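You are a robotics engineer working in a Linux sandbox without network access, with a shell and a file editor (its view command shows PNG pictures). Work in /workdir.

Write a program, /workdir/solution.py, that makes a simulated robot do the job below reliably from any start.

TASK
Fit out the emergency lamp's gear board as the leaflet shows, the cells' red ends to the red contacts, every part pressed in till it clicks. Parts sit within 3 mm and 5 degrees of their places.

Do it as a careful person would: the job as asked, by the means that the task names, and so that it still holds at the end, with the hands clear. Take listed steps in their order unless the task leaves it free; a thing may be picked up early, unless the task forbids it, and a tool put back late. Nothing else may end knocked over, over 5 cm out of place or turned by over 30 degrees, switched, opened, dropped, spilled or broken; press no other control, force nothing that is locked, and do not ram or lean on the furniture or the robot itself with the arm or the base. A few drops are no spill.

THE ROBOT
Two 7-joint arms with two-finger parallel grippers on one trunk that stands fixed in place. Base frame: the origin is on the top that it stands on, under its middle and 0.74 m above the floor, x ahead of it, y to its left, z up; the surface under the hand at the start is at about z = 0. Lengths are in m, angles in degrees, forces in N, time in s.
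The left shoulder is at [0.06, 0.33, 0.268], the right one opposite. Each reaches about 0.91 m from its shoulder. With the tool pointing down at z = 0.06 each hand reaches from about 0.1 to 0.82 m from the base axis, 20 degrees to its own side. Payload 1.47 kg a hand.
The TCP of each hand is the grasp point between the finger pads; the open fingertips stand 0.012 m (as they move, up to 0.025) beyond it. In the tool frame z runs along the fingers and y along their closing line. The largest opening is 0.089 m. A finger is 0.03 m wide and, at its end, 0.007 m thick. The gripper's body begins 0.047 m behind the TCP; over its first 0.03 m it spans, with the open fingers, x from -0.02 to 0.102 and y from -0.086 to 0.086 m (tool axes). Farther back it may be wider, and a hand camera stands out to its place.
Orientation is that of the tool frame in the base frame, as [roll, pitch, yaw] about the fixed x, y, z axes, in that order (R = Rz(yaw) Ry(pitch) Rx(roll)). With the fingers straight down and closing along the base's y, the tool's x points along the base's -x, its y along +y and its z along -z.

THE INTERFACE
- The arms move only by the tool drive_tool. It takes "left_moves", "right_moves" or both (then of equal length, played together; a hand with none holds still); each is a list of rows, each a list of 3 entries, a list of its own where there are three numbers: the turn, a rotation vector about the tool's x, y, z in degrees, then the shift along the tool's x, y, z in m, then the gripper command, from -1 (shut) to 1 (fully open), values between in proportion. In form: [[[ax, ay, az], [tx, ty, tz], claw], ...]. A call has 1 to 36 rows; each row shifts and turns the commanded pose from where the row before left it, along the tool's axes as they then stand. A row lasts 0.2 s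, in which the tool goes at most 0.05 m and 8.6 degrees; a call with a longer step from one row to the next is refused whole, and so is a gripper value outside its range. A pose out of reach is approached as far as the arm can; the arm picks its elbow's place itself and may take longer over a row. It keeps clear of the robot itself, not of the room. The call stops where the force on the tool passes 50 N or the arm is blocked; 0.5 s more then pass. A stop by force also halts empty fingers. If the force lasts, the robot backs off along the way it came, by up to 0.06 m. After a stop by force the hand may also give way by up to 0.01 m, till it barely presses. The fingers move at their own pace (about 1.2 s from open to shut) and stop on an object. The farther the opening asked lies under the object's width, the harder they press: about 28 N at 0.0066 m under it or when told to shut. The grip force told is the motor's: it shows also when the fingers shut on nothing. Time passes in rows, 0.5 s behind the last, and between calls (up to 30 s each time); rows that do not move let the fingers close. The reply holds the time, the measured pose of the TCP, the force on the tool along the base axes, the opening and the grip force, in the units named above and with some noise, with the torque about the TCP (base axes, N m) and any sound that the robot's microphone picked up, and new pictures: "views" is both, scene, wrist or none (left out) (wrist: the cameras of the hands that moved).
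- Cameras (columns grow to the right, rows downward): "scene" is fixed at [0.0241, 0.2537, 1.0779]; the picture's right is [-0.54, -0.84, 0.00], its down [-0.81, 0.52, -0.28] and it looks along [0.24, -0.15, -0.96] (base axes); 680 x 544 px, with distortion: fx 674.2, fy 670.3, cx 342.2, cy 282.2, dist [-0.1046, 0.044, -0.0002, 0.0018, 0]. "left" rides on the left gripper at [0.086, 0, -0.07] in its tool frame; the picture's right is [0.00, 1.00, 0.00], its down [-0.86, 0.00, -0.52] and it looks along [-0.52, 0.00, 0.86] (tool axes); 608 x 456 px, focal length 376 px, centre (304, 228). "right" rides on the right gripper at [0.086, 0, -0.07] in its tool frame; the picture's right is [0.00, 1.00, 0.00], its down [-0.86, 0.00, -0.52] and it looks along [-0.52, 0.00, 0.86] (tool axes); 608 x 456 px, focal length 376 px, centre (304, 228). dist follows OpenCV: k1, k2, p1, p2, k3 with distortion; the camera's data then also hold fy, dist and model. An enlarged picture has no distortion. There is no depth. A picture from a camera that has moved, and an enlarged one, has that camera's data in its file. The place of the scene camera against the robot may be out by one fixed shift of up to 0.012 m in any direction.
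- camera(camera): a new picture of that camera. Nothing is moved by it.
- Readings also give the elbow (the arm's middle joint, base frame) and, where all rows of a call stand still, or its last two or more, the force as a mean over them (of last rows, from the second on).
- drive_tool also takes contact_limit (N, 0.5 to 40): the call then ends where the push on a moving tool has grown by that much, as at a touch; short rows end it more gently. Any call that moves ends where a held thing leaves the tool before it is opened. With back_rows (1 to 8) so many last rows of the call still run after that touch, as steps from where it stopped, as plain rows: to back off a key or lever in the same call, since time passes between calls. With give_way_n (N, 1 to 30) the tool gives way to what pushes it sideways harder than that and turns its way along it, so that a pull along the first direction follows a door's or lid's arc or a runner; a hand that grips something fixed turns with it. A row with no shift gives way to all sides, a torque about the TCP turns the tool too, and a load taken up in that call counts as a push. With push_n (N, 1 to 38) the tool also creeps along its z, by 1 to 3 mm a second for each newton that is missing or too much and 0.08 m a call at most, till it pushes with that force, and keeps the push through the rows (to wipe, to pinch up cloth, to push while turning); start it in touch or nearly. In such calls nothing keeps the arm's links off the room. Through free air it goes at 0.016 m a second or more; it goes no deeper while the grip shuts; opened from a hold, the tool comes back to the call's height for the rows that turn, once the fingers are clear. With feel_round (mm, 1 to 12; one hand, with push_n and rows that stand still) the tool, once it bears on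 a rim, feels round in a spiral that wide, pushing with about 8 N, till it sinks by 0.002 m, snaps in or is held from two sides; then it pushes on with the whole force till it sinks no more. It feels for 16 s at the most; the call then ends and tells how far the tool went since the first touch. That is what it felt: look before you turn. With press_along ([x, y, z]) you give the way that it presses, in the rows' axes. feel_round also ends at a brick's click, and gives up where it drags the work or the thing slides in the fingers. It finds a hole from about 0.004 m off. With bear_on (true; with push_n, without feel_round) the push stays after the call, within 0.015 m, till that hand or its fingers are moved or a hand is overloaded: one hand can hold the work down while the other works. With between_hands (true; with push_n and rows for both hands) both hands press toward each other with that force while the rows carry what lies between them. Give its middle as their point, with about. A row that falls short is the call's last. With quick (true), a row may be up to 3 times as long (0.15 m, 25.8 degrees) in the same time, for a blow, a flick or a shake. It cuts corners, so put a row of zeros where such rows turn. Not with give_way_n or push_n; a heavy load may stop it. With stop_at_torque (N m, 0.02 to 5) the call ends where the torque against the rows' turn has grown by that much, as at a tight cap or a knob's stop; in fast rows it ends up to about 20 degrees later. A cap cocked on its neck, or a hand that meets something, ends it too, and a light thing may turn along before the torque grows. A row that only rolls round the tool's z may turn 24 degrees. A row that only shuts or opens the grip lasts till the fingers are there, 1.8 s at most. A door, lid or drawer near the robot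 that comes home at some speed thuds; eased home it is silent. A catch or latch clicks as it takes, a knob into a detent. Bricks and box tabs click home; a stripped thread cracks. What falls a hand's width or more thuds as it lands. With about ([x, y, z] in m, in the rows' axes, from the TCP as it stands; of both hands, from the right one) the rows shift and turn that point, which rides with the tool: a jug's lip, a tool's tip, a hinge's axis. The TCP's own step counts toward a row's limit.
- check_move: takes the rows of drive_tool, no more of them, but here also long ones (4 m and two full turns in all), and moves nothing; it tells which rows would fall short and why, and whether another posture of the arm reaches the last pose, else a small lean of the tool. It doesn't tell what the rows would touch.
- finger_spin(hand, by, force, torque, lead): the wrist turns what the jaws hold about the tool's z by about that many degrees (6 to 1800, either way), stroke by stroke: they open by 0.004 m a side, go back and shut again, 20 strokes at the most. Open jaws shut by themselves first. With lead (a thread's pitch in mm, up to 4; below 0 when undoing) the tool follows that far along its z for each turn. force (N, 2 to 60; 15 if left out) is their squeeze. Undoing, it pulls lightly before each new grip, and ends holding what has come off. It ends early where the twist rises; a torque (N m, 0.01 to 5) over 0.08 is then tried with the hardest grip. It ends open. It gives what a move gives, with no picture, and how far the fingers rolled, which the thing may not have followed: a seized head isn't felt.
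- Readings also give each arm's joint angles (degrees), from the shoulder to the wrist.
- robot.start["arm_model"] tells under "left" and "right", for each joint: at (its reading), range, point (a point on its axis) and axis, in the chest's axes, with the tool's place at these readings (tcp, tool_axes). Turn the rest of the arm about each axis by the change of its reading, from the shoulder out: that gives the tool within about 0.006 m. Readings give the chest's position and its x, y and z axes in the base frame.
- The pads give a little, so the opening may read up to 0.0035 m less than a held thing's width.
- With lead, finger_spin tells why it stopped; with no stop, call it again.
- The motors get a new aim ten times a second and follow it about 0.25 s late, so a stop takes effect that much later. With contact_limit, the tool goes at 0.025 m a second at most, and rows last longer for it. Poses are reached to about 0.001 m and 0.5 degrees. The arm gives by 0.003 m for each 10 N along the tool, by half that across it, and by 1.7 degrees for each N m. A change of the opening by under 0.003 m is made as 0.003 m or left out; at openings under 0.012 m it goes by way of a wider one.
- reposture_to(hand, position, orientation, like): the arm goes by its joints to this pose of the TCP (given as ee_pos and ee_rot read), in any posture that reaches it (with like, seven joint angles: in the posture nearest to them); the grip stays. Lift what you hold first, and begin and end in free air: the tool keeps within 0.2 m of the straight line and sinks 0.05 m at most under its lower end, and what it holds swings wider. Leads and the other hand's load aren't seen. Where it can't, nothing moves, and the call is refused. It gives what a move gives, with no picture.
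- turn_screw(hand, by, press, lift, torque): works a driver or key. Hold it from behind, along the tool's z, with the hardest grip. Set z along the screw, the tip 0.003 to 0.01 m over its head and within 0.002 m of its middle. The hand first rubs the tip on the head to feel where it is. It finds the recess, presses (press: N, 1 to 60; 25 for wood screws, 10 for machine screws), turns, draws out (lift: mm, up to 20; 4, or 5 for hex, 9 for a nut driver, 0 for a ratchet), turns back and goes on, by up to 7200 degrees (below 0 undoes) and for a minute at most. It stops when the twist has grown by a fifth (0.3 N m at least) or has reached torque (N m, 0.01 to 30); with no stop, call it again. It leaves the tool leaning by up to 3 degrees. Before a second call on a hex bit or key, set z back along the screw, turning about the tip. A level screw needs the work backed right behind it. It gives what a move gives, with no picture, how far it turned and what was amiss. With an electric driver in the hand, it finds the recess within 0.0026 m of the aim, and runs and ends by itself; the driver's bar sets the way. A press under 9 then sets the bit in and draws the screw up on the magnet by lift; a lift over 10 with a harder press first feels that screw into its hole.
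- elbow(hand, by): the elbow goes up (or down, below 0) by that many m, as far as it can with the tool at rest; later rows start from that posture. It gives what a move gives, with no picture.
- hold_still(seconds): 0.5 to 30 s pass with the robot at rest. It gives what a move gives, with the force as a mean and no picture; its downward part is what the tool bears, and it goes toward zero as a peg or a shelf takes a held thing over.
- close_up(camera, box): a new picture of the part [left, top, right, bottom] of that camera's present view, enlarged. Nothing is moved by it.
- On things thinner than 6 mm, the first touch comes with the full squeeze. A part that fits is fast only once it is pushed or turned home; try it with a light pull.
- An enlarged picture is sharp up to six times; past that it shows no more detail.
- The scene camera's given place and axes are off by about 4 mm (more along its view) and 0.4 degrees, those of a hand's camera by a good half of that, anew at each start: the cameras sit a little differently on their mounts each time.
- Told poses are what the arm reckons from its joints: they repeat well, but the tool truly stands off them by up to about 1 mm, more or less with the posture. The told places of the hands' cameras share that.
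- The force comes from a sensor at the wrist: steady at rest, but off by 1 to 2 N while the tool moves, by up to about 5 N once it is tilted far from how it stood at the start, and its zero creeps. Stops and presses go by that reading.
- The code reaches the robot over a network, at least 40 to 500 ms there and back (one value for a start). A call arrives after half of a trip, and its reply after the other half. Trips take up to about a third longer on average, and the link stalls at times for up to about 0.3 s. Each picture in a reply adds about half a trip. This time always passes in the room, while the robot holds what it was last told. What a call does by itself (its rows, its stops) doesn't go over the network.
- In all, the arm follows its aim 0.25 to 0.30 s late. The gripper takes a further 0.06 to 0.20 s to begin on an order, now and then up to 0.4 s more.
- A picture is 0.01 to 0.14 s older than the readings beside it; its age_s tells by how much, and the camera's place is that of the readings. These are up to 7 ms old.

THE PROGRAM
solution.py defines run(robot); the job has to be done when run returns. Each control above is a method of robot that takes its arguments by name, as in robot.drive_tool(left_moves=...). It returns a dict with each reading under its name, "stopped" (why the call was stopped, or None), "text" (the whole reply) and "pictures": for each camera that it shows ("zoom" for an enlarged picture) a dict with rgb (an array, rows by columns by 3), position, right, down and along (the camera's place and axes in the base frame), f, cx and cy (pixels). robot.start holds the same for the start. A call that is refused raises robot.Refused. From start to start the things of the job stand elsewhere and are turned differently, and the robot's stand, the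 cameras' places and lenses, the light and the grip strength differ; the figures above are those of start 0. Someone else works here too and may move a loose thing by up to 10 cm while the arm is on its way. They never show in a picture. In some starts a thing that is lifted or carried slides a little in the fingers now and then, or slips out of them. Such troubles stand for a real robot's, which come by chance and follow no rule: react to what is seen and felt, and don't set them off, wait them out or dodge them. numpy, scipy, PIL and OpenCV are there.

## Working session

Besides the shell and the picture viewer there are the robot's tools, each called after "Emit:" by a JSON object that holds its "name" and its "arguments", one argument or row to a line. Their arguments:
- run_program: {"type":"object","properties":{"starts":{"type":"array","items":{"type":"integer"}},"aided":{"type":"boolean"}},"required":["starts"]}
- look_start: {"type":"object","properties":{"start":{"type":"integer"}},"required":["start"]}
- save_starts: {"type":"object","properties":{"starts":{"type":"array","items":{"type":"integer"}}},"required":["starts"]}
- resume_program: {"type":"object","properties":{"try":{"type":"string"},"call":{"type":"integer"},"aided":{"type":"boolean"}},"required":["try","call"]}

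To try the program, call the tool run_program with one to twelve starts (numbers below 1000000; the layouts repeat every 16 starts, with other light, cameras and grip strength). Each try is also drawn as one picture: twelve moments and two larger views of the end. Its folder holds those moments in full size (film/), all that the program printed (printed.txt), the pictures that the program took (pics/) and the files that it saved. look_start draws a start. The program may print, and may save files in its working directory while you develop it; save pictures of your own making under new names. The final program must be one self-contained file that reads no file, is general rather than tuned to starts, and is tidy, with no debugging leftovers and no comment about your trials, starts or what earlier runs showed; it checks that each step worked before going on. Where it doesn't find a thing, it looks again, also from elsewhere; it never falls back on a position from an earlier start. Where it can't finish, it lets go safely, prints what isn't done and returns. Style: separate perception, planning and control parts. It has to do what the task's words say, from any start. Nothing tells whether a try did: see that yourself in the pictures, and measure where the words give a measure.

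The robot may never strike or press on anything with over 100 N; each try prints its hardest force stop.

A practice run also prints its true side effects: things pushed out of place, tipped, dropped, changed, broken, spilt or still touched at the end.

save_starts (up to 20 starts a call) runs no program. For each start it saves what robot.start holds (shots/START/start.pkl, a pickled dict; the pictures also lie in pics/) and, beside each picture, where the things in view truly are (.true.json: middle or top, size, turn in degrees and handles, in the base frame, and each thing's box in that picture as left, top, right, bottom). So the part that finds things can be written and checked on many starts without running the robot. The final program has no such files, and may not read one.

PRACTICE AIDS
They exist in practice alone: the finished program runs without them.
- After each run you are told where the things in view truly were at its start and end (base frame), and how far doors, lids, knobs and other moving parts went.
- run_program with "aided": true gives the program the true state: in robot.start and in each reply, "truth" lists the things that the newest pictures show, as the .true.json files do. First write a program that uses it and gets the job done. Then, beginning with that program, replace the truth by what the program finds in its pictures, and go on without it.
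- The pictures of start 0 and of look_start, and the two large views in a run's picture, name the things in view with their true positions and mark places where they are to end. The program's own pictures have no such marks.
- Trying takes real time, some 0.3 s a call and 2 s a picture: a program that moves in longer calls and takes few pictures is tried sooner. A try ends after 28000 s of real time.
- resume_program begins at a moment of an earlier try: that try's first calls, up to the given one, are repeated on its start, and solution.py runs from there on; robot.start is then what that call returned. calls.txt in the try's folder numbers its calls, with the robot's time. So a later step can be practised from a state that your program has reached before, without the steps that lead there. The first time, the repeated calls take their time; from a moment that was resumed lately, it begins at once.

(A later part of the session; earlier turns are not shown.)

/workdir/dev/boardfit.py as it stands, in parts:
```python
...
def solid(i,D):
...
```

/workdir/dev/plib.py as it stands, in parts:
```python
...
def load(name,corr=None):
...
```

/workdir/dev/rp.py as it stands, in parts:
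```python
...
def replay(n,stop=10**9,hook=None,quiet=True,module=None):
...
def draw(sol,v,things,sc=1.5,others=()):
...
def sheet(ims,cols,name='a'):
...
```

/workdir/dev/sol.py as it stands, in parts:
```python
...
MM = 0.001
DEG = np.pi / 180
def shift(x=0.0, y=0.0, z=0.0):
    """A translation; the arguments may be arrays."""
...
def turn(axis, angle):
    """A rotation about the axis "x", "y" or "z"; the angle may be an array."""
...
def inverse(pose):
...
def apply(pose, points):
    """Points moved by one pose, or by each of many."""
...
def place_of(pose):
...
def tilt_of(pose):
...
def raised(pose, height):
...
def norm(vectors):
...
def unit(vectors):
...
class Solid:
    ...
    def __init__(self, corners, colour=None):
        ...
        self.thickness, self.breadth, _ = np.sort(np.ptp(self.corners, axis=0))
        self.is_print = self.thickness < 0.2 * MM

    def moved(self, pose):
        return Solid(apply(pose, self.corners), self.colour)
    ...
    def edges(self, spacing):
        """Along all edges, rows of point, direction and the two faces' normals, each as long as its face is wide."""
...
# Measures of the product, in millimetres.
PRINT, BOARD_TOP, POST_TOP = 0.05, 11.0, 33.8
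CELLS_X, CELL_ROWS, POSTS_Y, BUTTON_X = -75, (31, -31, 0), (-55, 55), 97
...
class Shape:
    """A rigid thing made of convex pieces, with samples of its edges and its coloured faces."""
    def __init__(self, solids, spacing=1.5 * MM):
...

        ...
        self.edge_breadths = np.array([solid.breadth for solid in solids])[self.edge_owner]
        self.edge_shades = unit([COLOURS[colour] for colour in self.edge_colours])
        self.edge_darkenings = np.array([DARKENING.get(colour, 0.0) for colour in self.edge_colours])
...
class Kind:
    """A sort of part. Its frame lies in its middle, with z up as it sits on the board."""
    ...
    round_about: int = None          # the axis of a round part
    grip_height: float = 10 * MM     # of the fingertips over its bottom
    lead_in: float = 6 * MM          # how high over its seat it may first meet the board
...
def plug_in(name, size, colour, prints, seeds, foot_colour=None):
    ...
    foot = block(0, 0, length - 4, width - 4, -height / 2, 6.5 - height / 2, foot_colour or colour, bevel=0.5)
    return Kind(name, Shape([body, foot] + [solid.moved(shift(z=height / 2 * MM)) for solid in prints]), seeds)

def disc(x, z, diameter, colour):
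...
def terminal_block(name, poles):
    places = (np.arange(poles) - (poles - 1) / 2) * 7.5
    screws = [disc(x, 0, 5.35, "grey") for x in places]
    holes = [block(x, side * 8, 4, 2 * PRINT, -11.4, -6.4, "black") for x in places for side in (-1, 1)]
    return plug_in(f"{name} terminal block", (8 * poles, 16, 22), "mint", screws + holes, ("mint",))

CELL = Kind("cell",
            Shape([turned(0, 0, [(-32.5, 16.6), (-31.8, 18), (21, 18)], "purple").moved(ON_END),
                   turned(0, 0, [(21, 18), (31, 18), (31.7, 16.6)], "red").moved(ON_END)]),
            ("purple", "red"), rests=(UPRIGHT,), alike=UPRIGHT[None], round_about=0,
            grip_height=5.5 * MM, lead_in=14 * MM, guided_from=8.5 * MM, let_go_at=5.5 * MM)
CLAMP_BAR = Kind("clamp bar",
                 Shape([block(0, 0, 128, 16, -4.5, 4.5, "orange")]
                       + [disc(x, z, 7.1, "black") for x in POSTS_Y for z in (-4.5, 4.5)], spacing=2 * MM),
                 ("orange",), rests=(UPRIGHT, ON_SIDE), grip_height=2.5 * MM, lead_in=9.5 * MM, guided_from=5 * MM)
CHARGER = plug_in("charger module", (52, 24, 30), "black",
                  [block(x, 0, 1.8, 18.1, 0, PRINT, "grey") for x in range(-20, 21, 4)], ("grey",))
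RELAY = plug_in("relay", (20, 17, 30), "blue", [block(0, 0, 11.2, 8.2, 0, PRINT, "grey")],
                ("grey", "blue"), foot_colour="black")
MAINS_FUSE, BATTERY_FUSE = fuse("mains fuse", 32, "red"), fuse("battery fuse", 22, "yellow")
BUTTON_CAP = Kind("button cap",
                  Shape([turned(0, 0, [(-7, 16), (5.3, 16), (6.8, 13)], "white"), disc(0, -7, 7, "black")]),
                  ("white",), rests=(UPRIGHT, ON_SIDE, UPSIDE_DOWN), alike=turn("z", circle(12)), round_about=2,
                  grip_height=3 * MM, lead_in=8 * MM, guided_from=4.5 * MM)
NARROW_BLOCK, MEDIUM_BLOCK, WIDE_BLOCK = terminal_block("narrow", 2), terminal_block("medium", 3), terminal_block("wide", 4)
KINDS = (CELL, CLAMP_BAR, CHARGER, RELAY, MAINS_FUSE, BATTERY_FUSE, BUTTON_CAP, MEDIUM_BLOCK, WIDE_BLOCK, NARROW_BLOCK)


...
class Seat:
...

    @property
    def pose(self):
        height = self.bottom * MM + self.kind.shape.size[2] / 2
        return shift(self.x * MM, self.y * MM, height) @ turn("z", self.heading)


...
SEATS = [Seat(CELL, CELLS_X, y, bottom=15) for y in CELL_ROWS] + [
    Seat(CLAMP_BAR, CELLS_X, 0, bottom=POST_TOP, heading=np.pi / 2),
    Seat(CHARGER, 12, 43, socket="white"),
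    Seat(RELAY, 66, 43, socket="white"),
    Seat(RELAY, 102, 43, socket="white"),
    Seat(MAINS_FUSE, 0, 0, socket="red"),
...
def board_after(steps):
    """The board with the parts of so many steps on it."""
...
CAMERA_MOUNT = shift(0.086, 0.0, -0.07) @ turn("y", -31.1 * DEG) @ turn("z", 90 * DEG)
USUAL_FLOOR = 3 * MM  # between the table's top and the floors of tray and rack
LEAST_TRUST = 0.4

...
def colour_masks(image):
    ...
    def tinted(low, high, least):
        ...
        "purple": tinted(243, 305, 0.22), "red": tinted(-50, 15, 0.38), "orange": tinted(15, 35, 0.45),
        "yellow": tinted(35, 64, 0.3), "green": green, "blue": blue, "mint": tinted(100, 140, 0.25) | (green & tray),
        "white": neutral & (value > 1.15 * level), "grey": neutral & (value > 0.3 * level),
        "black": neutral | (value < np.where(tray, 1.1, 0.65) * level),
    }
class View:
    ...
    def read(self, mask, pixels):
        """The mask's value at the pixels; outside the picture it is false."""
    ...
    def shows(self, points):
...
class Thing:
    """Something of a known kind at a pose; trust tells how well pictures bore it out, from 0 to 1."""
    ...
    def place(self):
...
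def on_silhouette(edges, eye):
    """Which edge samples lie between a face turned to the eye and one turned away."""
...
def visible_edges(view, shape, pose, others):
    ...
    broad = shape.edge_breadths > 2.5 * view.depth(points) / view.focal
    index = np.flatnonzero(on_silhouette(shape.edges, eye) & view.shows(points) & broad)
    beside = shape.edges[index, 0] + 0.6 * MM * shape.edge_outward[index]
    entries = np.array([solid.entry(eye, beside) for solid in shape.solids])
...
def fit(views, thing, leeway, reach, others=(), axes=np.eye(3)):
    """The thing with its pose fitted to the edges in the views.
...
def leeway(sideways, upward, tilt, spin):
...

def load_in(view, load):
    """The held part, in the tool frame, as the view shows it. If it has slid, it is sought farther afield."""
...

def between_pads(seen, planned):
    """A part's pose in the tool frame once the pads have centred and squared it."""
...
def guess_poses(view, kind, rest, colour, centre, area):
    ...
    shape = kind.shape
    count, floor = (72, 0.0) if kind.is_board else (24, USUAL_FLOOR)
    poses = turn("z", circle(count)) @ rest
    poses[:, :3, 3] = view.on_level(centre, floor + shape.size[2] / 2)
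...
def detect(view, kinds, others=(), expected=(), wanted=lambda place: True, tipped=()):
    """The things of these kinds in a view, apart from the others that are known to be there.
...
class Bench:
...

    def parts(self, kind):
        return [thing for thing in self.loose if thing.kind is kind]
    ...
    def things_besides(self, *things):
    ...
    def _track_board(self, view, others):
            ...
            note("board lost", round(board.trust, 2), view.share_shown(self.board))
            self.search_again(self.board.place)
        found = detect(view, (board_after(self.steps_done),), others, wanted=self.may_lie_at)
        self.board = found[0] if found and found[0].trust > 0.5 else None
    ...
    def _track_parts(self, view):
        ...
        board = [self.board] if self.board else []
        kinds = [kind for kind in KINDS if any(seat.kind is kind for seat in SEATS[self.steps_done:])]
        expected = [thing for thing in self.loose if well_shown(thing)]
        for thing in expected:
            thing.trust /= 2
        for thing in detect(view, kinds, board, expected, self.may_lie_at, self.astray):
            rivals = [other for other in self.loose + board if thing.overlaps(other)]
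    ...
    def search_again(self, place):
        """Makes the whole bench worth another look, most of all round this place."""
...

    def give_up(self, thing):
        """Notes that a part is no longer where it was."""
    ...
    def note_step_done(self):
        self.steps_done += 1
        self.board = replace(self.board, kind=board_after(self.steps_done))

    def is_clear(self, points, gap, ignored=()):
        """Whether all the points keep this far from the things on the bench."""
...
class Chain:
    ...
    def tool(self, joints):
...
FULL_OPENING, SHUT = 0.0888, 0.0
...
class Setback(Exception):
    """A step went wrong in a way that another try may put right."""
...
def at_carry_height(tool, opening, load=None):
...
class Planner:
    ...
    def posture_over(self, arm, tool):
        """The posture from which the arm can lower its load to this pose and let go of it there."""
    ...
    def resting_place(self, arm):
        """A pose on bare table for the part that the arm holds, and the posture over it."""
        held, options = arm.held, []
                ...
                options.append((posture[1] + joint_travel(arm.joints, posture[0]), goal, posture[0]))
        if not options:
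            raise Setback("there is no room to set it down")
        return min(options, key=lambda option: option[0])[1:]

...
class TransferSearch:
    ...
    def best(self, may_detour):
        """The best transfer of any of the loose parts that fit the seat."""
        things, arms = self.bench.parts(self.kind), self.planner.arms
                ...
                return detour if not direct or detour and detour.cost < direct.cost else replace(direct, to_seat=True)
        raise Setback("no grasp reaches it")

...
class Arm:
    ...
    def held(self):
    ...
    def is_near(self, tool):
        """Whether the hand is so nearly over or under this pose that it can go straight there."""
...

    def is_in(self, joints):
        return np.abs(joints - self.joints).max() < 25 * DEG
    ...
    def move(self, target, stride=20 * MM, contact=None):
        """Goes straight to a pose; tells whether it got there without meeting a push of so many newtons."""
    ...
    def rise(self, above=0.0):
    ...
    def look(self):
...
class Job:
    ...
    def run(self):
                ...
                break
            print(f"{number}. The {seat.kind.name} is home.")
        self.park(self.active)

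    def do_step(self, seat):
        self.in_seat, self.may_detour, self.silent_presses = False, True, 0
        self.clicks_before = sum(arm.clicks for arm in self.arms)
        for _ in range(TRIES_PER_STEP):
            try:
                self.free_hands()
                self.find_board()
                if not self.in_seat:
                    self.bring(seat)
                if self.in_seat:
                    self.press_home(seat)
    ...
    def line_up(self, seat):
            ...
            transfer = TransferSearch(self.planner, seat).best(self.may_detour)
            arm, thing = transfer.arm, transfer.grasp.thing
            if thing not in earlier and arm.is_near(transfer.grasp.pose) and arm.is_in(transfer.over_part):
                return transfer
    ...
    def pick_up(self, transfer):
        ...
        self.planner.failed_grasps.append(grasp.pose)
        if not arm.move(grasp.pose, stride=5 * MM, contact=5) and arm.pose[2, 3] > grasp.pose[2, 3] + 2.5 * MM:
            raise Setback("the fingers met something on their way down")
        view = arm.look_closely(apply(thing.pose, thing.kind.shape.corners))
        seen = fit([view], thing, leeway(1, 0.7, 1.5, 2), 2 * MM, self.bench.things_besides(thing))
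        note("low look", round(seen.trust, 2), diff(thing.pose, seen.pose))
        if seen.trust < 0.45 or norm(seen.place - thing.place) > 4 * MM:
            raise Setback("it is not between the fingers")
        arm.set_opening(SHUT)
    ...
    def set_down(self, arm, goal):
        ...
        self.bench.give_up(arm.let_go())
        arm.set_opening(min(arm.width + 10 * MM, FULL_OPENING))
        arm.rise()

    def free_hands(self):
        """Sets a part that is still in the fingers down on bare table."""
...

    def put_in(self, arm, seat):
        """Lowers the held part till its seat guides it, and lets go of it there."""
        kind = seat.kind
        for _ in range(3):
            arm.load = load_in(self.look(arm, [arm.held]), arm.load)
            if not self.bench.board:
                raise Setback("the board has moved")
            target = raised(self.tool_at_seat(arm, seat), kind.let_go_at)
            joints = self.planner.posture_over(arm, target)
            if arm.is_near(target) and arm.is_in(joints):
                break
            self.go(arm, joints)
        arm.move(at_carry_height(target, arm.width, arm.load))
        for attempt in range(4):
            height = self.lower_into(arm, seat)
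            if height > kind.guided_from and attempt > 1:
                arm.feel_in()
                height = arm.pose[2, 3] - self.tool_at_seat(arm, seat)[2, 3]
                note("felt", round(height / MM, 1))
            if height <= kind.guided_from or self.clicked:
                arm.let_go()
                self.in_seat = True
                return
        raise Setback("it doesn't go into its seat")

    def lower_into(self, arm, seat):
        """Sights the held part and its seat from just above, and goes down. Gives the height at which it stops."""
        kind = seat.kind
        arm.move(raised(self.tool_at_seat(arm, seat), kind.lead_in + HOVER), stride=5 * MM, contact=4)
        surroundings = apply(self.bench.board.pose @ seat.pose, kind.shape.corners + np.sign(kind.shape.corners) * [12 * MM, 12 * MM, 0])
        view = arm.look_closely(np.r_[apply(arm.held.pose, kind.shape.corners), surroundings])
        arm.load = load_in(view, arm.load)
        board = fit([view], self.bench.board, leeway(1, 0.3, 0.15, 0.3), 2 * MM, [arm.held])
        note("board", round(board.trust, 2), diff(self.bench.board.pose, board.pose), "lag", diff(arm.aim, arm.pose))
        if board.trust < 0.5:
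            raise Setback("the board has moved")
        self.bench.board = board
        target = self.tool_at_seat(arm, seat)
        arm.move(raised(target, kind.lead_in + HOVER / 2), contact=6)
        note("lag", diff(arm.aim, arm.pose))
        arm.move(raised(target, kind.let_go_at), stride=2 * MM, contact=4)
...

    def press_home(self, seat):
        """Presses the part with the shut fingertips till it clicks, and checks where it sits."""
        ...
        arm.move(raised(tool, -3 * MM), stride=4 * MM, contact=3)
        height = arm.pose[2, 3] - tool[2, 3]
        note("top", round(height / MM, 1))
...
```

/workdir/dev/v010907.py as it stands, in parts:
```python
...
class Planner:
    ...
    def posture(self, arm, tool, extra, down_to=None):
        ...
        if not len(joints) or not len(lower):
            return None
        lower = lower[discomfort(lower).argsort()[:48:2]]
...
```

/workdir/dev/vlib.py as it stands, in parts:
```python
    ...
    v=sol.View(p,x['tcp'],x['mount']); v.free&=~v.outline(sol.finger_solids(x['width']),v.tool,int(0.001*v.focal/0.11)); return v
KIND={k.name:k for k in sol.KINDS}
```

```bash
cd /workdir/dev && for k in cell bar charger relay fuse cap; do python t13.py $k; done 2>&1 | cut -c1-230
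```

```text
21 cell 0.98 eye [65. -0. 96.]
     0 purple 0-0:+0.07(39) 0-+:+0.07(4) 00+:+0.09(8) 0+0:+0.05(39) 0++:+0.07(4)
     1 red --0:+0.06(4) --+:-0.02(4) -0+:-0.04(8) -+0:+0.08(4) -++:-0.02(4) 0-0:+0.09(9) 0+0:+0.11(9) +00:+0.01(20)
21 cell 0.86 eye [-110.    0.   99.]
     0 purple -00:+0.50(12) 0-0:+0.09(39) 0+0:+0.13(39) +-0:+0.10(4) +-+:+0.05(4) +0+:+0.03(8) ++0:+0.10(4) +++:+0.05(4)
     1 red 0-0:+0.15(10) 0-+:+0.11(4) 00+:+0.09(8) 0+0:+0.14(10) 0++:+0.09(4)
21 cell 0.96 eye [109.   1.  71.]
     0 purple 0-0:+0.03(37) 0-+:+0.01(4) 00+:-0.00(8) 0+0:+0.02(36) 0++:+0.01(4)
     1 red --+:-0.05(4) -0+:-0.04(8) -+0:+0.03(4) -++:-0.02(4) 0--:-0.05(4) 0-0:+0.04(13) 00-:-0.00(4) 0+-:-0.02(4) 0+0:+0.05(11) +00:-0.02(4)
22.1 cell 0.98 eye [63. -1. 94.]
     0 purple 0-0:+0.08(39) 0-+:+0.08(4) 00+:+0.10(8) 0+0:+0.09(39) 0++:+0.02(4)
     1 red --0:+0.08(4) --+:-0.06(4) -0+:-0.08(8) -+0:+0.03(4) -++:-0.06(4) 0-0:+0.10(9) 0+0:+0.14(9) +00:-0.03(20)
22.1 cell 0.82 eye [-112.   -2.   97.]
     0 purple 0-0:+0.14(39) 0+0:+0.08(38) +-0:+0.19(4) +-+:-0.06(4) +0+:-0.12(8) ++0:+0.24(4) +++:-0.02(4)
     1 red 0-0:+0.14(11) 0-+:+0.14(4) 00+:+0.14(8) 0+0:+0.26(10) 0++:+0.20(4)
22.1 cell 0.98 eye [-108.    1.   97.]
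     0 purple -00:+0.27(12) 0-0:+0.03(39) 0+0:+0.03(39) +-0:+0.07(4) +-+:+0.14(4) +0+:+0.12(6) ++0:+0.12(4) +++:+0.13(4)
     1 red 0-0:+0.10(11) 0-+:+0.13(4) 00+:+0.16(8) 0+0:+0.05(11) 0++:+0.11(4)
22.1 cell 0.82 eye [-87.  -1.  95.]
     0 purple -00:+0.50(16) 0-0:+0.06(39) 0+0:+0.09(39) +-0:+0.15(4) +-+:+0.04(4) +0+:+0.01(8) ++0:+0.20(4) +++:+0.08(4)
     1 red 0-0:+0.12(10) 0-+:+0.16(4) 00+:+0.19(8) 0+0:+0.20(9) 0++:+0.22(4)
22.6 cell 0.96 eye [-123.   -2.   43.]
     0 purple 0--:+0.08(4) 0-0:+0.02(41) 00-:-0.05(8) 0+-:+0.13(4) 0+0:+0.01(41) +-+:+0.05(4) +0+:+0.05(7) +++:+0.09(4)
     1 red --0:+0.05(3) 0-0:-0.00(9) 0-+:+0.00(4) 00+:+0.04(7) 0+0:+0.02(7) 0++:+0.02(4)
22.6 cell 0.96 eye [63.  1. 92.]
     0 purple 0-0:+0.09(38) 0-+:+0.09(4) 00+:+0.10(8) 0+0:+0.08(39) 0++:+0.07(4)
     1 red --0:+0.06(4) --+:-0.01(4) -0+:-0.02(8) -+0:+0.06(4) -++:-0.02(4) 0-0:+0.11(9) 0+0:+0.10(9) +00:+0.02(20)
22.6 cell 0.98 eye [62.  2. 93.]
     0 purple 0-0:+0.09(38) 0-+:+0.08(4) 00+:+0.08(8) 0+0:+0.07(39) 0++:+0.06(4)
     1 red --0:+0.07(4) --+:-0.03(4) -0+:-0.04(8) -+0:+0.05(4) -++:-0.01(4) 0-0:+0.10(9) 0+0:+0.10(9) +00:-0.01(20)
22.6 cell 0.83 eye [-84.   0.  95.]
     0 purple -00:+0.53(16) 0-0:+0.05(39) 0+0:+0.12(39) +-0:+0.09(4) +-+:+0.06(4) +0+:+0.03(8) ++0:+0.10(4) +++:+0.06(4)
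     1 red 0-0:+0.13(10) 0-+:+0.11(4) 00+:+0.10(8) 0+0:+0.12(10) 0++:+0.14(4)
21 clamp bar 1.0 eye [-86.   0.  99.]
     0 orange --0:-0.02(5) -0-:+0.01(8) -+0:-0.01(5) 0-+:+0.05(64) 0++:+0.05(64) +0+:+0.08(8)
     2 black -0:+0.10(2) 0-:+0.06(2) 0+:+0.07(2) +0:-0.01(2)
     4 black -0:-0.06(2) 0-:-0.02(2) 0+:-0.03(2) +0:-0.07(2)
22.1 clamp bar 1.0 eye [86. -0. 97.]
     0 orange -0+:+0.23(8) 0-+:+0.10(64) 0++:+0.10(64) +-0:+0.01(5) +0-:+0.02(8) ++0:+0.01(5)
     2 black -0:-0.04(2) 0-:-0.05(2) 0+:-0.07(2) +0:-0.08(2)
     4 black -0:-0.05(2) 0-:+0.04(2) 0+:+0.04(2) +0:+0.11(2)
22.6 clamp bar 1.0 eye [-83.   0.  96.]
     0 orange --0:-0.02(5) -0-:-0.01(8) -+0:-0.02(5) 0-+:+0.04(64) 0++:+0.03(64) +0+:+0.05(8)
     2 black -0:+0.13(2) 0-:+0.08(2) 0+:+0.07(2) +0:-0.02(2)
     4 black -0:+0.04(2) 0-:+0.01(2) 0+:-0.00(2) +0:-0.06(2)
21 charger module 0.77 eye [86.  1. 95.]
     0 black 0-0:-0.04(40) 0+0:-0.04(47)
     2 grey -0:-0.04(12) 0-:+0.11(1) 0+:+0.06(1) +0:-0.01(12)
     3 grey -0:-0.02(12) 0-:+0.10(1) 0+:+0.08(1) +0:-0.05(12)
     4 grey -0:-0.03(12) 0-:+0.11(1) 0+:+0.08(1) +0:-0.05(12)
     5 grey -0:-0.01(12) 0-:+0.10(2) 0+:+0.08(2) +0:-0.07(12)
     6 grey -0:-0.03(12) 0-:+0.10(2) 0+:+0.08(2) +0:-0.03(12)
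     7 grey -0:-0.02(12) 0-:+0.10(2) 0+:+0.07(2) +0:-0.01(12)
     8 grey -0:-0.03(12) 0-:+0.11(2) 0+:+0.09(2) +0:-0.03(12)
     9 grey -0:-0.02(12) 0-:+0.11(2) 0+:+0.12(2) +0:-0.04(12)
     10 grey -0:-0.03(12) 0-:+0.09(1) 0+:+0.14(1) +0:-0.00(12)
     11 grey -0:-0.05(12) 0-:+0.08(1) 0+:+0.11(1) +0:+0.00(12)
22.1 charger module 0.95 eye [-86.   0.  90.]
     0 black 0-0:-0.18(50) 00+:-0.54(16) 0+0:-0.11(50)
     1 black -00:+0.24(13)
     2 grey -0:-0.04(12) 0-:+0.03(1) 0+:+0.07(1) +0:-0.03(12)
     3 grey -0:-0.02(12) 0-:+0.04(1) 0+:+0.10(1) +0:-0.03(12)
     4 grey -0:-0.00(12) 0-:+0.04(1) 0+:+0.07(1) +0:-0.02(12)
     5 grey -0:-0.04(12) 0-:+0.06(2) 0+:+0.07(2) +0:-0.03(12)
     6 grey -0:+0.01(12) 0-:+0.07(2) 0+:+0.09(2) +0:+0.03(12)
     7 grey -0:-0.02(12) 0-:+0.07(2) 0+:+0.07(2) +0:-0.00(12)
     8 grey -0:-0.02(12) 0-:+0.06(2) 0+:+0.04(2) +0:+0.02(12)
     9 grey -0:-0.05(12) 0-:+0.07(2) 0+:+0.05(2) +0:+0.01(12)
     10 grey -0:-0.01(12) 0-:+0.08(1) 0+:+0.05(1) +0:-0.00(12)
     11 grey -0:-0.00(12) 0-:+0.09(1) 0+:+0.05(1) +0:+0.00(12)
     12 grey -0:-0.05(12) 0-:+0.10(1) 0+:+0.04(1) +0:-0.00(12)
22.6 charger module 0.77 eye [-86.  -1.  87.]
     0 black 0-0:-0.13(44) 0+0:-0.13(36)
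     3 grey -0:-0.04(12) 0-:+0.18(1) 0+:+0.06(1) +0:+0.01(12)
     4 grey -0:-0.02(12) 0-:+0.15(1) 0+:+0.09(1) +0:+0.02(12)
     5 grey -0:-0.03(12) 0-:+0.14(2) 0+:+0.07(2) +0:+0.02(12)
     6 grey -0:-0.03(12) 0-:+0.12(2) 0+:+0.08(2) +0:+0.01(12)
     7 grey -0:+0.00(12) 0-:+0.10(2) 0+:+0.10(2) +0:-0.00(12)
     8 grey -0:+0.01(12) 0-:+0.08(2) 0+:+0.12(2) +0:+0.02(12)
     9 grey -0:+0.03(12) 0-:+0.09(2) 0+:+0.12(2) +0:-0.01(12)
     10 grey -0:+0.04(12) 0-:+0.08(1) 0+:+0.10(1) +0:-0.01(12)
     11 grey -0:+0.06(12) 0-:+0.04(1) 0+:+0.10(1) +0:-0.03(12)
     12 grey -0:+0.08(12) 0-:+0.02(1) 0+:+0.11(1) +0:-0.03(12)
21 relay 1.0 eye [-86.  -2.  92.]
     0 blue -00:+0.09(11) 0-0:+0.01(29) 00+:-0.03(11) 0+0:-0.01(29)
     1 black -00:-0.22(8)
     2 grey -0:-0.01(6) 0-:-0.05(8) 0+:-0.01(8) +0:+0.10(6)
21 relay 0.99 eye [-85.  -0.  93.]
     0 blue -00:+0.04(11) 0-0:-0.04(29) 00+:-0.06(11) 0+0:-0.04(29)
     1 black -00:-0.24(8)
     2 grey -0:+0.02(6) 0-:-0.07(8) 0+:-0.04(8) +0:+0.00(6)
22.1 relay 1.0 eye [-109.   -1.   68.]
     0 blue 0-0:-0.06(29) 00-:+0.17(11) 00+:-0.15(11) 0+0:-0.07(29)
     1 black 0-0:+0.00(3) 00-:-0.11(8) 0+0:+0.00(3)
     2 grey -0:-0.07(6) 0-:-0.03(8) 0+:-0.01(8) +0:+0.21(6)
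22.1 relay 0.95 eye [108.  -1.  67.]
     0 blue 0-0:-0.03(29) 00-:+0.20(11) 00+:-0.06(11) 0+0:-0.04(29)
     1 black 0-0:+0.02(3) 00-:-0.09(8) 0+0:+0.03(3)
     2 grey -0:+0.14(6) 0-:-0.04(8) 0+:-0.01(8) +0:-0.05(6)
22.6 relay 1.0 eye [87.  1. 90.]
     0 blue 0-0:-0.02(29) 00+:-0.03(11) 0+0:-0.02(29) +00:+0.09(11)
     1 black +00:-0.21(8)
     2 grey -0:+0.25(6) 0-:-0.00(8) 0+:-0.01(8) +0:+0.00(6)
22.6 relay 0.99 eye [87.  1. 90.]
     0 blue 0-0:-0.00(29) 00+:+0.04(11) 0+0:-0.01(29) +00:+0.20(11)
     1 black +00:-0.09(8)
     2 grey -0:+0.10(6) 0-:-0.02(8) 0+:-0.01(8) +0:-0.04(6)
21 mains fuse 1.0 eye [87.  1. 96.]
     0 red 0-0:-0.11(32) 00+:-0.09(9) 0+0:-0.08(32)
     1 red +00:-0.11(6)
     2 grey -0:+0.12(3) 0-:+0.02(2) 0+:+0.01(2) +0:-0.12(2)
     3 grey -0:-0.00(2) 0-:+0.00(2) 0+:+0.00(2) +0:-0.01(3)
     4 grey 0-:-0.03(13) 0+:-0.06(13)
21 battery fuse 1.0 eye [87.  0. 97.]
     0 yellow 0-0:-0.03(25) 00+:-0.10(9) 0+0:-0.06(25)
     1 yellow +00:-0.14(6)
     2 grey -0:+0.10(3) 0-:-0.00(2) 0+:+0.01(2) +0:-0.10(2)
     3 grey -0:+0.05(2) 0-:-0.02(2) 0+:+0.01(2) +0:-0.02(3)
     4 grey 0-:-0.07(6) 0+:-0.02(6)
22.1 mains fuse 1.0 eye [86. -1. 94.]
     0 red 0-0:-0.15(32) 00+:-0.13(9) 0+0:-0.13(32)
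     1 red +00:-0.10(6)
     2 grey -0:+0.10(3) 0-:+0.03(2) 0+:+0.05(2) +0:-0.03(2)
     3 grey -0:+0.04(2) 0-:+0.01(2) 0+:+0.02(2) +0:-0.02(3)
     4 grey 0-:-0.03(13) 0+:-0.03(13)
22.1 battery fuse 1.0 eye [-87.   1.  94.]
     0 yellow 0-0:-0.10(25) 00+:-0.14(9) 0+0:-0.12(25)
     1 yellow -00:-0.08(6)
     2 grey -0:-0.01(3) 0-:+0.04(2) 0+:+0.03(2) +0:+0.06(2)
     3 grey -0:-0.05(2) 0-:+0.04(2) 0+:+0.03(2) +0:+0.10(3)
     4 grey 0-:-0.02(6) 0+:-0.01(6)
22.6 mains fuse 1.0 eye [87.  2. 94.]
     0 red 0-0:-0.11(32) 00+:-0.06(9) 0+0:-0.08(32)
     1 red +00:-0.08(6)
     2 grey -0:+0.22(3) 0-:+0.05(2) 0+:+0.03(2) +0:-0.13(2)
     3 grey -0:+0.04(2) 0-:+0.04(2) 0+:-0.01(2) +0:+0.04(3)
     4 grey 0-:+0.01(13) 0+:-0.02(13)
22.6 battery fuse 1.0 eye [-86.   1.  93.]
     0 yellow 0-0:-0.07(25) 00+:-0.11(9) 0+0:-0.04(25)
     1 yellow -00:-0.16(6)
     2 grey -0:-0.03(3) 0-:-0.01(2) 0+:-0.01(2) +0:+0.04(2)
     3 grey -0:-0.10(2) 0-:+0.01(2) 0+:-0.03(2) +0:+0.10(3)
     4 grey 0-:-0.04(6) 0+:-0.05(6)
21 button cap 0.82 eye [-1. 87. 97.]
     0 white --0:+0.01(4) -0-:+0.07(4) -00:+0.05(9) -+-:+0.02(4) 0-0:-0.00(4) 0-+:-0.04(4) 0+-:-0.02(8) +-0:+0.03(4) +00:+0.06(7) ++-:+0.03(4)
22.1 button cap 0.95 eye [ 0. 96. 70.]
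     0 white -0-:+0.03(4) -00:+0.01(11) -+-:-0.04(4) 00+:-0.10(8) 0+-:-0.07(8) +0-:+0.02(4) +00:+0.04(12) ++-:-0.05(4)
22.6 button cap 0.88 eye [ 0. 85. 92.]
     0 white --0:-0.04(4) -0-:+0.03(4) -00:+0.01(7) -+-:-0.03(4) 0-0:-0.04(4) 0-+:-0.08(4) 0+-:-0.08(8) +-0:-0.05(4) +0-:+0.02(4) +00:+0.03(9) ++-:-0.04(4)
```

```bash
cd /workdir && grep -n -B6 -A14 "slipped" runs/022_start1/printed.txt | cut -c1-200 | head -50; grep -h "Setback" runs/0{18,19,20,21,22}*/printed.txt | sort | uniq -c; cd dev; cat > t14.py <<'E'
import rp,sys,pickle,numpy as np,cv2
sol,job,fits=rp.replay('22.6',500)
for t in job.bench.loose: print(t.kind.name,t.place.round(3),round(t.trust,2),round(sol.tilt_of(t.pose)/sol.DEG))
v=fits[-1][1]
rp.sheet([rp.draw(sol,v,job.bench.loose,2)],1)
E
python t14.py
```

```text
2-   4 search right [('cell', 0.9), ('cell', 0.8), ('cell', 1.0)]
3-   4 plan right [377.  46.  12.] [ 52.  12.  -3. 126.   1.  42. -36.] 3.7
4-   12 mount [ 0.7  0.8 -0.8 -0.1  0.1  0. ]
5-   16 pick right [380.5  48.1  10.3] 84 1 0.87 lean 0 cost 2.1 True
6-   19 low look 0.97 [ 0.3  0.2 -0.9  0.1 -0.1 -0. ]
7-   21 stopped stopped in row 4 (right hand): the held thing left the tool; the commanded pose is now the measured one 0.0
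8:Setback with the cell: it slipped out of the fingers.
9-   21 at
10-   21 plan left [417. 407.  14.] [-12.  -4.  -2. 146.  -1.  37.  40.] 4.1
11-   31 mount [-0.  -0.4 -0.1  0.1 -0.1 -0. ]
12-   35 plan left [377.  26.  12.] [ 43.   8.   3. 131.  -0.  40. -52.] 3.7
13-   38 pick left [377.3  23.   12.8] 82 2 0.87 lean 0 cost 2.1 True
14-   41 low look 0.93 [ 0.5 -0.1 -1.6 -0.1 -0.5  0.1]
15-   45 load 0.95 [ 0.1 -0.1 -0.  -0.   0.   0.1]
16-   48 load 0.97 [-0.2  0.   0.   0.   0.  -0.1]
17-   48 board 0.99 [ 0.3  0.2 -0.1 -0.  -0.   0. ] lag [ 0.4  0.4 -0.4  0.  -0.2 -0.2]
18-   49 lag [ 0.2  0.9 -0.3  0.  -0.2 -0.3]
19-   50 touch 9.6 [ 1.1  1.1 -9.6  0.1 -0.1 -0.2] [ 0.3 -1.2 -0.6]
20-   52 wiggled [ 0.6  0.9 -7.7  0.1 -0.2 -0.2] [ 0.  -1.9 -1.6]
21-   59 top 5.7
22-   64 press 6.1 [-0.9 -1.4 10.5] 1
      1     raise Setback("it can't be made out in the fingers")
      1 <run_path>.Setback: it can't be made out in the fingers
      1 Setback with the button cap: it can't be made out in the fingers
      1 Setback with the button cap: it is not between the fingers.
      1 Setback with the cell: it can't be made out
      1 Setback with the cell: it can't be made out.
      1 Setback with the cell: it is not between the fingers.
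      1 Setback with the cell: it slipped out of the fingers.
      1 Setback with the medium terminal block: it can't be brought there as it is held.
      1 Setback with the medium terminal block: it can't be made out.
      1 Setback with the narrow terminal block: it doesn't go into its seat.
     10 Setback with the narrow terminal block: no grasp reaches it.
      2 Setback with the narrow terminal block: the board has moved.
charger module [ 0.109 -0.351  0.019] 0.53 1
narrow terminal block [0.177 0.124 0.014] 0.78 1
narrow terminal block [0.396 0.218 0.014] 0.6 179
narrow terminal block [0.289 0.235 0.014] 0.41 180
```

View /workdir/pics/a.png

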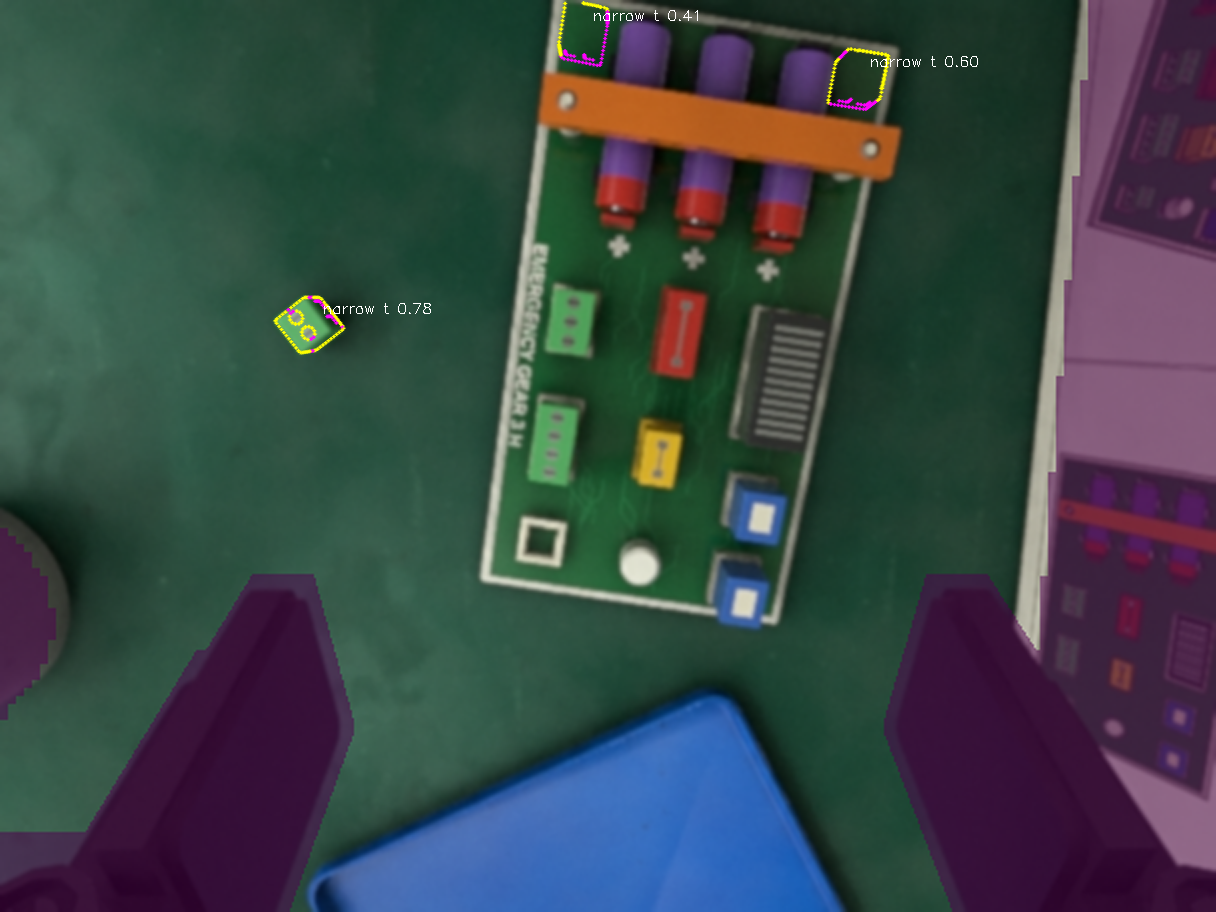

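```bash
cd /workdir && python - <<'E'
import re
def sub(f,a,b,n=1):
    s=open('src/'+f).read(); assert s.count(a)>=1,(f,a); assert n!=1 or s.count(a)==1,(f,a,s.count(a)); open('src/'+f,'w').write(s.replace(a,b))
G,P,V,B,R,L,C,J='10_geometry.py 20_product.py 30_perception.py 35_bench.py 40_robot.py 45_planner.py 50_control.py 60_job.py'.split()
sub(G,"""        self.is_print = self.thickness < 0.2 * MM
""","""        self.is_print = self.thickness < 0.2 * MM
        self.print_normal = np.eye(3)[np.ptp(self.corners, axis=0).argmin()] * self.is_print
""")
sub(P,"""        self.edge_shades =""","""        self.edge_print_normals = np.array([solid.print_normal for solid in solids])[self.edge_owner]
        self.edge_shades =""")
sub(P,"PRINT, BOARD_TOP, POST_TOP = 0.05, 11.0, 33.8","PRINT, TRAY_FLOOR, BOARD_TOP, POST_TOP = 0.05, 4.0, 11.0, 33.8")
sub(P,"""    grip_height: float = 10 * MM ""","""    floor: float = 0.0               # the height of what it usually lies on
    grip_height: float = 10 * MM """)
sub(P,"""    return Kind(name, Shape([body, foot] + [solid.moved(shift(z=height / 2 * MM)) for solid in prints]), seeds)""",
"""    prints = [solid.moved(shift(z=height / 2 * MM)) for solid in prints]
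    return Kind(name, Shape([body, foot] + prints), seeds, floor=TRAY_FLOOR * MM)""")
sub(P,"disc(x, 0, 5.35,","disc(x, 0, 5.4,")
sub(P,"(8 * poles, 16, 22)","(7.5 * poles + 1.5, 16, 22)")
sub(P,"""[(-32.5, 16.6), (-31.8, 18), (21, 18)]""","""[(-32.6, 17), (-32, 18.3), (21, 18.3)]""")
sub(P,"""[(21, 18), (31, 18), (31.7, 16.6)]""","""[(21, 18.3), (31, 18.3), (31.7, 16.8)]""")
sub(V,"USUAL_FLOOR = 3 * MM  # between the table's top and the floors of tray and rack\n","")
sub(V,"""    count, floor = (72, 0.0) if kind.is_board else (24, USUAL_FLOOR)
""","""    count, floor = 72 if kind.is_board else 24, kind.floor
""")
sub(V,"""        "yellow": tinted(35, 64, 0.3), "green": green, "blue": blue, "mint": tinted(100, 140, 0.25) | (green & tray),
""","""        "yellow": tinted(35, 64, 0.3), "green": green, "blue": blue,
        "mint": tinted(100, 140, 0.25) & (value > 1.1 * level) | (green & tray),
""")
sub(V,"""    index = np.flatnonzero(on_silhouette(shape.edges, eye) & view.shows(points) & broad)
""","""    normals = shape.edge_print_normals
    edge_on = np.abs((unit(eye - shape.edges[:, 0]) * normals).sum(-1)) < 0.2 * norm(normals)
    index = np.flatnonzero(on_silhouette(shape.edges, eye) & view.shows(points) & broad & ~edge_on)
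""")
s=open('src/'+V).read()
a=s.index('def load_in'); b=s.index('def between_pads')
s=s[:a]+'''def refit(view, thing, other_poses, doubt, others=(), axes=np.eye(3)):
    """The thing fitted from its pose or, if the view hardly bears that out, from the best of some others."""
    def fitted(pose):
        return fit([view], replace(thing, pose=pose), doubt, 2.5 * MM, others, axes)

    seen = fitted(thing.pose)
    note("refit", round(seen.trust, 2), diff(thing.pose, seen.pose))
    if seen.trust < 0.85:
        rival = max(map(fitted, other_poses), key=lambda rival: rival.trust)
        note("rival", round(rival.trust, 2), diff(thing.pose, rival.pose))
        if rival.trust > max(seen.trust + 0.12, 0.65):
            return rival
    return seen


def part_in(view, thing, others):
    """A part between the open fingers as a close view shows it; ribs or screws may have been miscounted."""
    shifted = [thing.pose @ shift(along * MM) for along in (-4, 4)]
    return refit(view, thing, shifted, leeway(1, 0.7, 1.5, 2), others)


def load_in(view, load):
    """The held part, in the tool frame, as the view shows it; it may have slid or swung between the pads."""
    pads = view.tool @ shift(z=20 * MM)
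    slid = [pads @ shift(along * MM, 0, down * MM) @ turn("y", pitch * DEG) @ shift(z=-20 * MM) @ load.pose
            for along, down, pitch in itertools.product((-5, 0, 5), (0, 5), (-12, 0, 12))]
    doubt = np.array([1.5 * MM, 0.4 * MM, 0.8 * MM, 0.5 * DEG, 2 * DEG, 0.5 * DEG])
    seen = refit(view, replace(load, pose=view.tool @ load.pose), slid, doubt, axes=view.tool[:3, :3])
    return replace(seen, pose=inverse(view.tool) @ seen.pose) if seen.trust > 0.55 else load


'''+s[b:]
open('src/'+V,'w').write(s)

sub(B,"""        kinds = [kind for kind in KINDS if any(seat.kind is kind for seat in SEATS[self.steps_done:])]
""","")
sub(B,"detect(view, kinds, board,","detect(view, self.kinds_left, board,")
sub(B,"""    def parts(self, kind):""","""    @property
    def kinds_left(self):
        return list(dict.fromkeys(seat.kind for seat in SEATS[self.steps_done:]))

    def parts(self, kind):""")
sub(B,"""        self.board = replace(self.board, kind=board_after(self.steps_done))
""","""        self.board = replace(self.board, kind=board_after(self.steps_done))
        self.loose = [thing for thing in self.loose if thing.kind in self.kinds_left]
""")
sub(P,"KINDS = (CELL, CLAMP_BAR, CHARGER, RELAY, MAINS_FUSE, BATTERY_FUSE, BUTTON_CAP, MEDIUM_BLOCK, WIDE_BLOCK, NARROW_BLOCK)\n","")
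sub(L,'''"""The best transfer of any of the loose parts that fit the seat."""''','''"""The best transfer of any of the loose parts that fit the seat, or None."""''')
sub(L,'''        raise Setback("no grasp reaches it")''','''        return None''')
sub(L,'''        """A pose on bare table for the part that the arm holds, and the posture over it."""''','''        """A pose on bare table for the part that the arm holds and the posture over it; failing that, straight down."""''')
sub(L,'''        if not options:
            raise Setback("there is no room to set it down")
        return min(options, key=lambda option: option[0])[1:]''','''        below = raised(held.pose, -apply(held.pose, held.kind.shape.corners)[:, 2].min())
        return min(options, key=lambda option: option[0], default=(0, below, arm.joints))[1:]''')

sub(J,'''            print(f"{number}. The {seat.kind.name} is home.")
        self.park(self.active)
''','''            print(f"{number}. The {seat.kind.name} is home.")
        self.withdraw()

    def withdraw(self):
        """Sets down what is still held and takes the hands away."""
        for _ in range(3):
            try:
                self.free_hands()
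                self.park(self.active)
                return
            except Setback as setback:
                print(f"Setback in withdrawing: {setback}.")
''')
sub(J,'''            arm, thing = transfer.arm, transfer.grasp.thing
            if thing not in earlier''','''            if not transfer:
                for thing in self.bench.parts(seat.kind):
                    self.bench.give_up(thing)
                raise Setback("no grasp reaches it")
            arm, thing = transfer.arm, transfer.grasp.thing
            if thing not in earlier''')
sub(J,'''        seen = fit([view], thing, leeway(1, 0.7, 1.5, 2), 2 * MM, self.bench.things_besides(thing))
        note("low look", round(seen.trust, 2), diff(thing.pose, seen.pose))
        if seen.trust < 0.45 or norm(seen.place - thing.place) > 4 * MM:
''','''        seen = part_in(view, thing, self.bench.things_besides(thing))
        if seen.trust < 0.45 or (np.abs((seen.place - thing.place) @ arm.pose[:3, :3]) > np.array([6, 3, 4]) * MM).any():
''')
sub(J,'''        arm.set_opening(min(arm.width + 10 * MM, FULL_OPENING))
        arm.rise()
''','''        arm.set_opening(min(arm.width + 10 * MM, FULL_OPENING))
        arm.rise()
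        self.look(arm)
''')
s=open('src/'+J).read()
a=s.index('    def put_in'); b=s.index('    def press_home')
s=s[:a]+'''    def put_in(self, arm, seat):
        """Lowers the held part till its seat guides it, and lets go of it there.

        Where it catches, the seat's lead-in has pushed it the right way, so the next attempt aims that way.
        """
        kind, nudge = seat.kind, np.zeros(3)
        for attempt in range(5):
            self.hold_over(arm, seat)
            target = self.sight_seat(arm, seat)
            aim = shift(*nudge) @ target
            arm.move(raised(aim, kind.lead_in + HOVER / 2), contact=6)
            arm.move(raised(aim, kind.let_go_at), stride=2 * MM, contact=4)
            note("touch", diff(target, arm.pose), arm.force)
            if kind.guided_from < arm.height_over(target) < kind.lead_in + 1.5 * MM:
                arm.wiggle()
                note("wiggled", diff(target, arm.pose), arm.force)
            if kind.guided_from < arm.height_over(target) and attempt > 2:
                arm.feel_in()
                note("felt", diff(target, arm.pose))
            if arm.height_over(target) <= kind.guided_from or self.clicked:
                arm.let_go()
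                self.in_seat = True
                return
            nudge = np.clip(place_of(arm.pose) - place_of(target), -2 * MM, 2 * MM) * [1, 1, 0]
            arm.rise()
        raise Setback("it doesn't go into its seat")

    def hold_over(self, arm, seat):
        """Brings the held part over its seat, by what a view of both shows."""
        for _ in range(3):
            arm.load = load_in(self.look(arm, [arm.held]), arm.load)
            if not self.bench.board:
                raise Setback("the board has moved")
            target = raised(self.tool_at_seat(arm, seat), seat.kind.let_go_at)
            joints = self.planner.posture_over(arm, target)
            if arm.is_near(target) and arm.is_in(joints):
                break
            self.go(arm, joints)
        arm.move(at_carry_height(target, arm.width, arm.load))

    def sight_seat(self, arm, seat):
        """Takes a close view of the held part from just over its seat. Gives the tool's pose that has it home."""
        corners = seat.kind.shape.corners
        arm.move(raised(self.tool_at_seat(arm, seat), seat.kind.lead_in + HOVER), stride=5 * MM, contact=4)
        surroundings = apply(self.bench.board.pose @ seat.pose, corners + np.sign(corners) * [12 * MM, 12 * MM, 0])
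        view = arm.look_closely(np.r_[apply(arm.held.pose, corners), surroundings])
        arm.load = load_in(view, arm.load)
        board = fit([view], self.bench.board, leeway(1, 0.3, 0.15, 0.3), 2 * MM, [arm.held])
        note("board", round(board.trust, 2), diff(self.bench.board.pose, board.pose))
        if board.trust < 0.5:
            self.bench.lose_board()
            raise Setback("the board has moved")
        self.bench.board = board
        return self.tool_at_seat(arm, seat)

'''+s[b:]
s=s.replace("height = arm.pose[2, 3] - tool[2, 3]","height = arm.height_over(tool)").replace("arm.pose[2, 3] > grasp.pose[2, 3] + 2.5 * MM","arm.height_over(grasp.pose) > 2.5 * MM")
open('src/'+J,'w').write(s)
sub(C,'''    def is_in(self, joints):''','''    def height_over(self, tool):
        return self.pose[2, 3] - tool[2, 3]

    def is_in(self, joints):''')
sub(B,'''    def give_up(self, thing):''','''    def lose_board(self):
        """Notes that the board is no longer where it was."""
        self.search_again(self.board.place)
        self.board = None

    def give_up(self, thing):''')
sub(B,'''            self.search_again(self.board.place)
        found''','''            self.lose_board()
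        found''')
E
./build.sh && cd dev && sed -i 's/sol.KINDS/[s.kind for s in sol.SEATS]/' vlib.py && cat > t15.py <<'E'
from vlib import *
import sys,collections,io
from sol import *
sol.note=lambda *a:None
E=collections.defaultdict(list)
for x in entries():
    if x['zoom'] and x['trust']>0.5 and x['truth']:
        v=view(x); k=KIND[x['kind']]; t=Thing(k,x['before'])
        for _ in range(2):
            if x['fn']=='pick_up': t=part_in(v,t,[])
            else: t=load_in(v,replace(t,pose=inverse(v.tool)@t.pose)); t=replace(t,pose=v.tool@t.pose)
        h=unit(v.tool[:3,0]*[1,1,0]); A=np.array([h,np.cross([0,0,1],h),[0,0,1]])
        e=A@(t.place-x['truth']['centre'])/MM
        if abs(e).max()<8: E[x['kind'],x['fn']].append(np.r_[e,t.trust])
for k,e in E.items(): print(k,len(e),np.mean(e,0).round(2),np.std(e,0).round(1),np.min(e,0)[3].round(2))
E
python t15.py
```

```text
('cell', 'pick_up') 11 [ 0.09  0.04 -0.28  0.96] [0.9 0.3 0.4 0. ] 0.93
('cell', 'tried') 9 [0.45 0.09 0.26 0.96] [0.5 0.5 0.7 0. ] 0.89
('clamp bar', 'pick_up') 3 [ 0.74 -0.03  0.36  1.  ] [0.5 0.5 0.2 0. ] 1.0
('clamp bar', 'tried') 3 [ 0.11 -0.03  0.66  0.98] [0.5 0.1 0.2 0. ] 0.96
('charger module', 'pick_up') 3 [-0.29  0.14 -0.02  0.97] [0.6 0.2 0.3 0. ] 0.95
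('charger module', 'tried') 3 [0.85 0.27 0.7  0.97] [0.2 0.5 0.1 0. ] 0.96
('relay', 'pick_up') 6 [ 0.06  0.09 -0.13  0.99] [0.4 0.3 0.2 0. ] 0.96
('relay', 'tried') 6 [ 0.02  0.45 -0.05  0.95] [0.4 0.4 0.3 0. ] 0.86
('mains fuse', 'pick_up') 3 [ 0.03 -0.   -0.5   1.  ] [0.3 0.3 0.3 0. ] 1.0
('mains fuse', 'tried') 3 [0.55 0.13 0.22 0.86] [0.5 0.2 0.3 0.1] 0.77
('battery fuse', 'pick_up') 3 [ 0.15 -0.08 -0.35  1.  ] [0.3 0.8 0.1 0. ] 1.0
('battery fuse', 'tried') 3 [ 0.3  -0.19  0.77  0.95] [0.  0.3 0.3 0. ] 0.9
('button cap', 'pick_up') 3 [0.46 0.02 0.29 0.87] [0.2 0.4 0.2 0. ] 0.82
('button cap', 'tried') 3 [ 0.3  -0.08 -0.07  0.88] [0.1 0.3 0.3 0. ] 0.84
('medium terminal block', 'pick_up') 4 [ 0.11 -0.12 -0.01  0.99] [0.2 0.8 0.1 0. ] 0.97
('medium terminal block', 'tried') 3 [ 0.21  0.03 -0.03  0.93] [0.4 0.3 0.1 0. ] 0.9
('wide terminal block', 'pick_up') 3 [ 0.44  0.3  -0.06  1.  ] [0.2 0.7 0.1 0. ] 1.0
('wide terminal block', 'tried') 3 [0.39 0.03 0.21 0.97] [0.5 0.3 0.2 0. ] 0.91
('narrow terminal block', 'pick_up') 4 [ 0.41 -0.02  0.43  0.96] [0.4 0.4 0.4 0. ] 0.89
('narrow terminal block', 'tried') 14 [1.01 0.36 1.73 0.81] [0.4 0.5 0.5 0.1] 0.6
```

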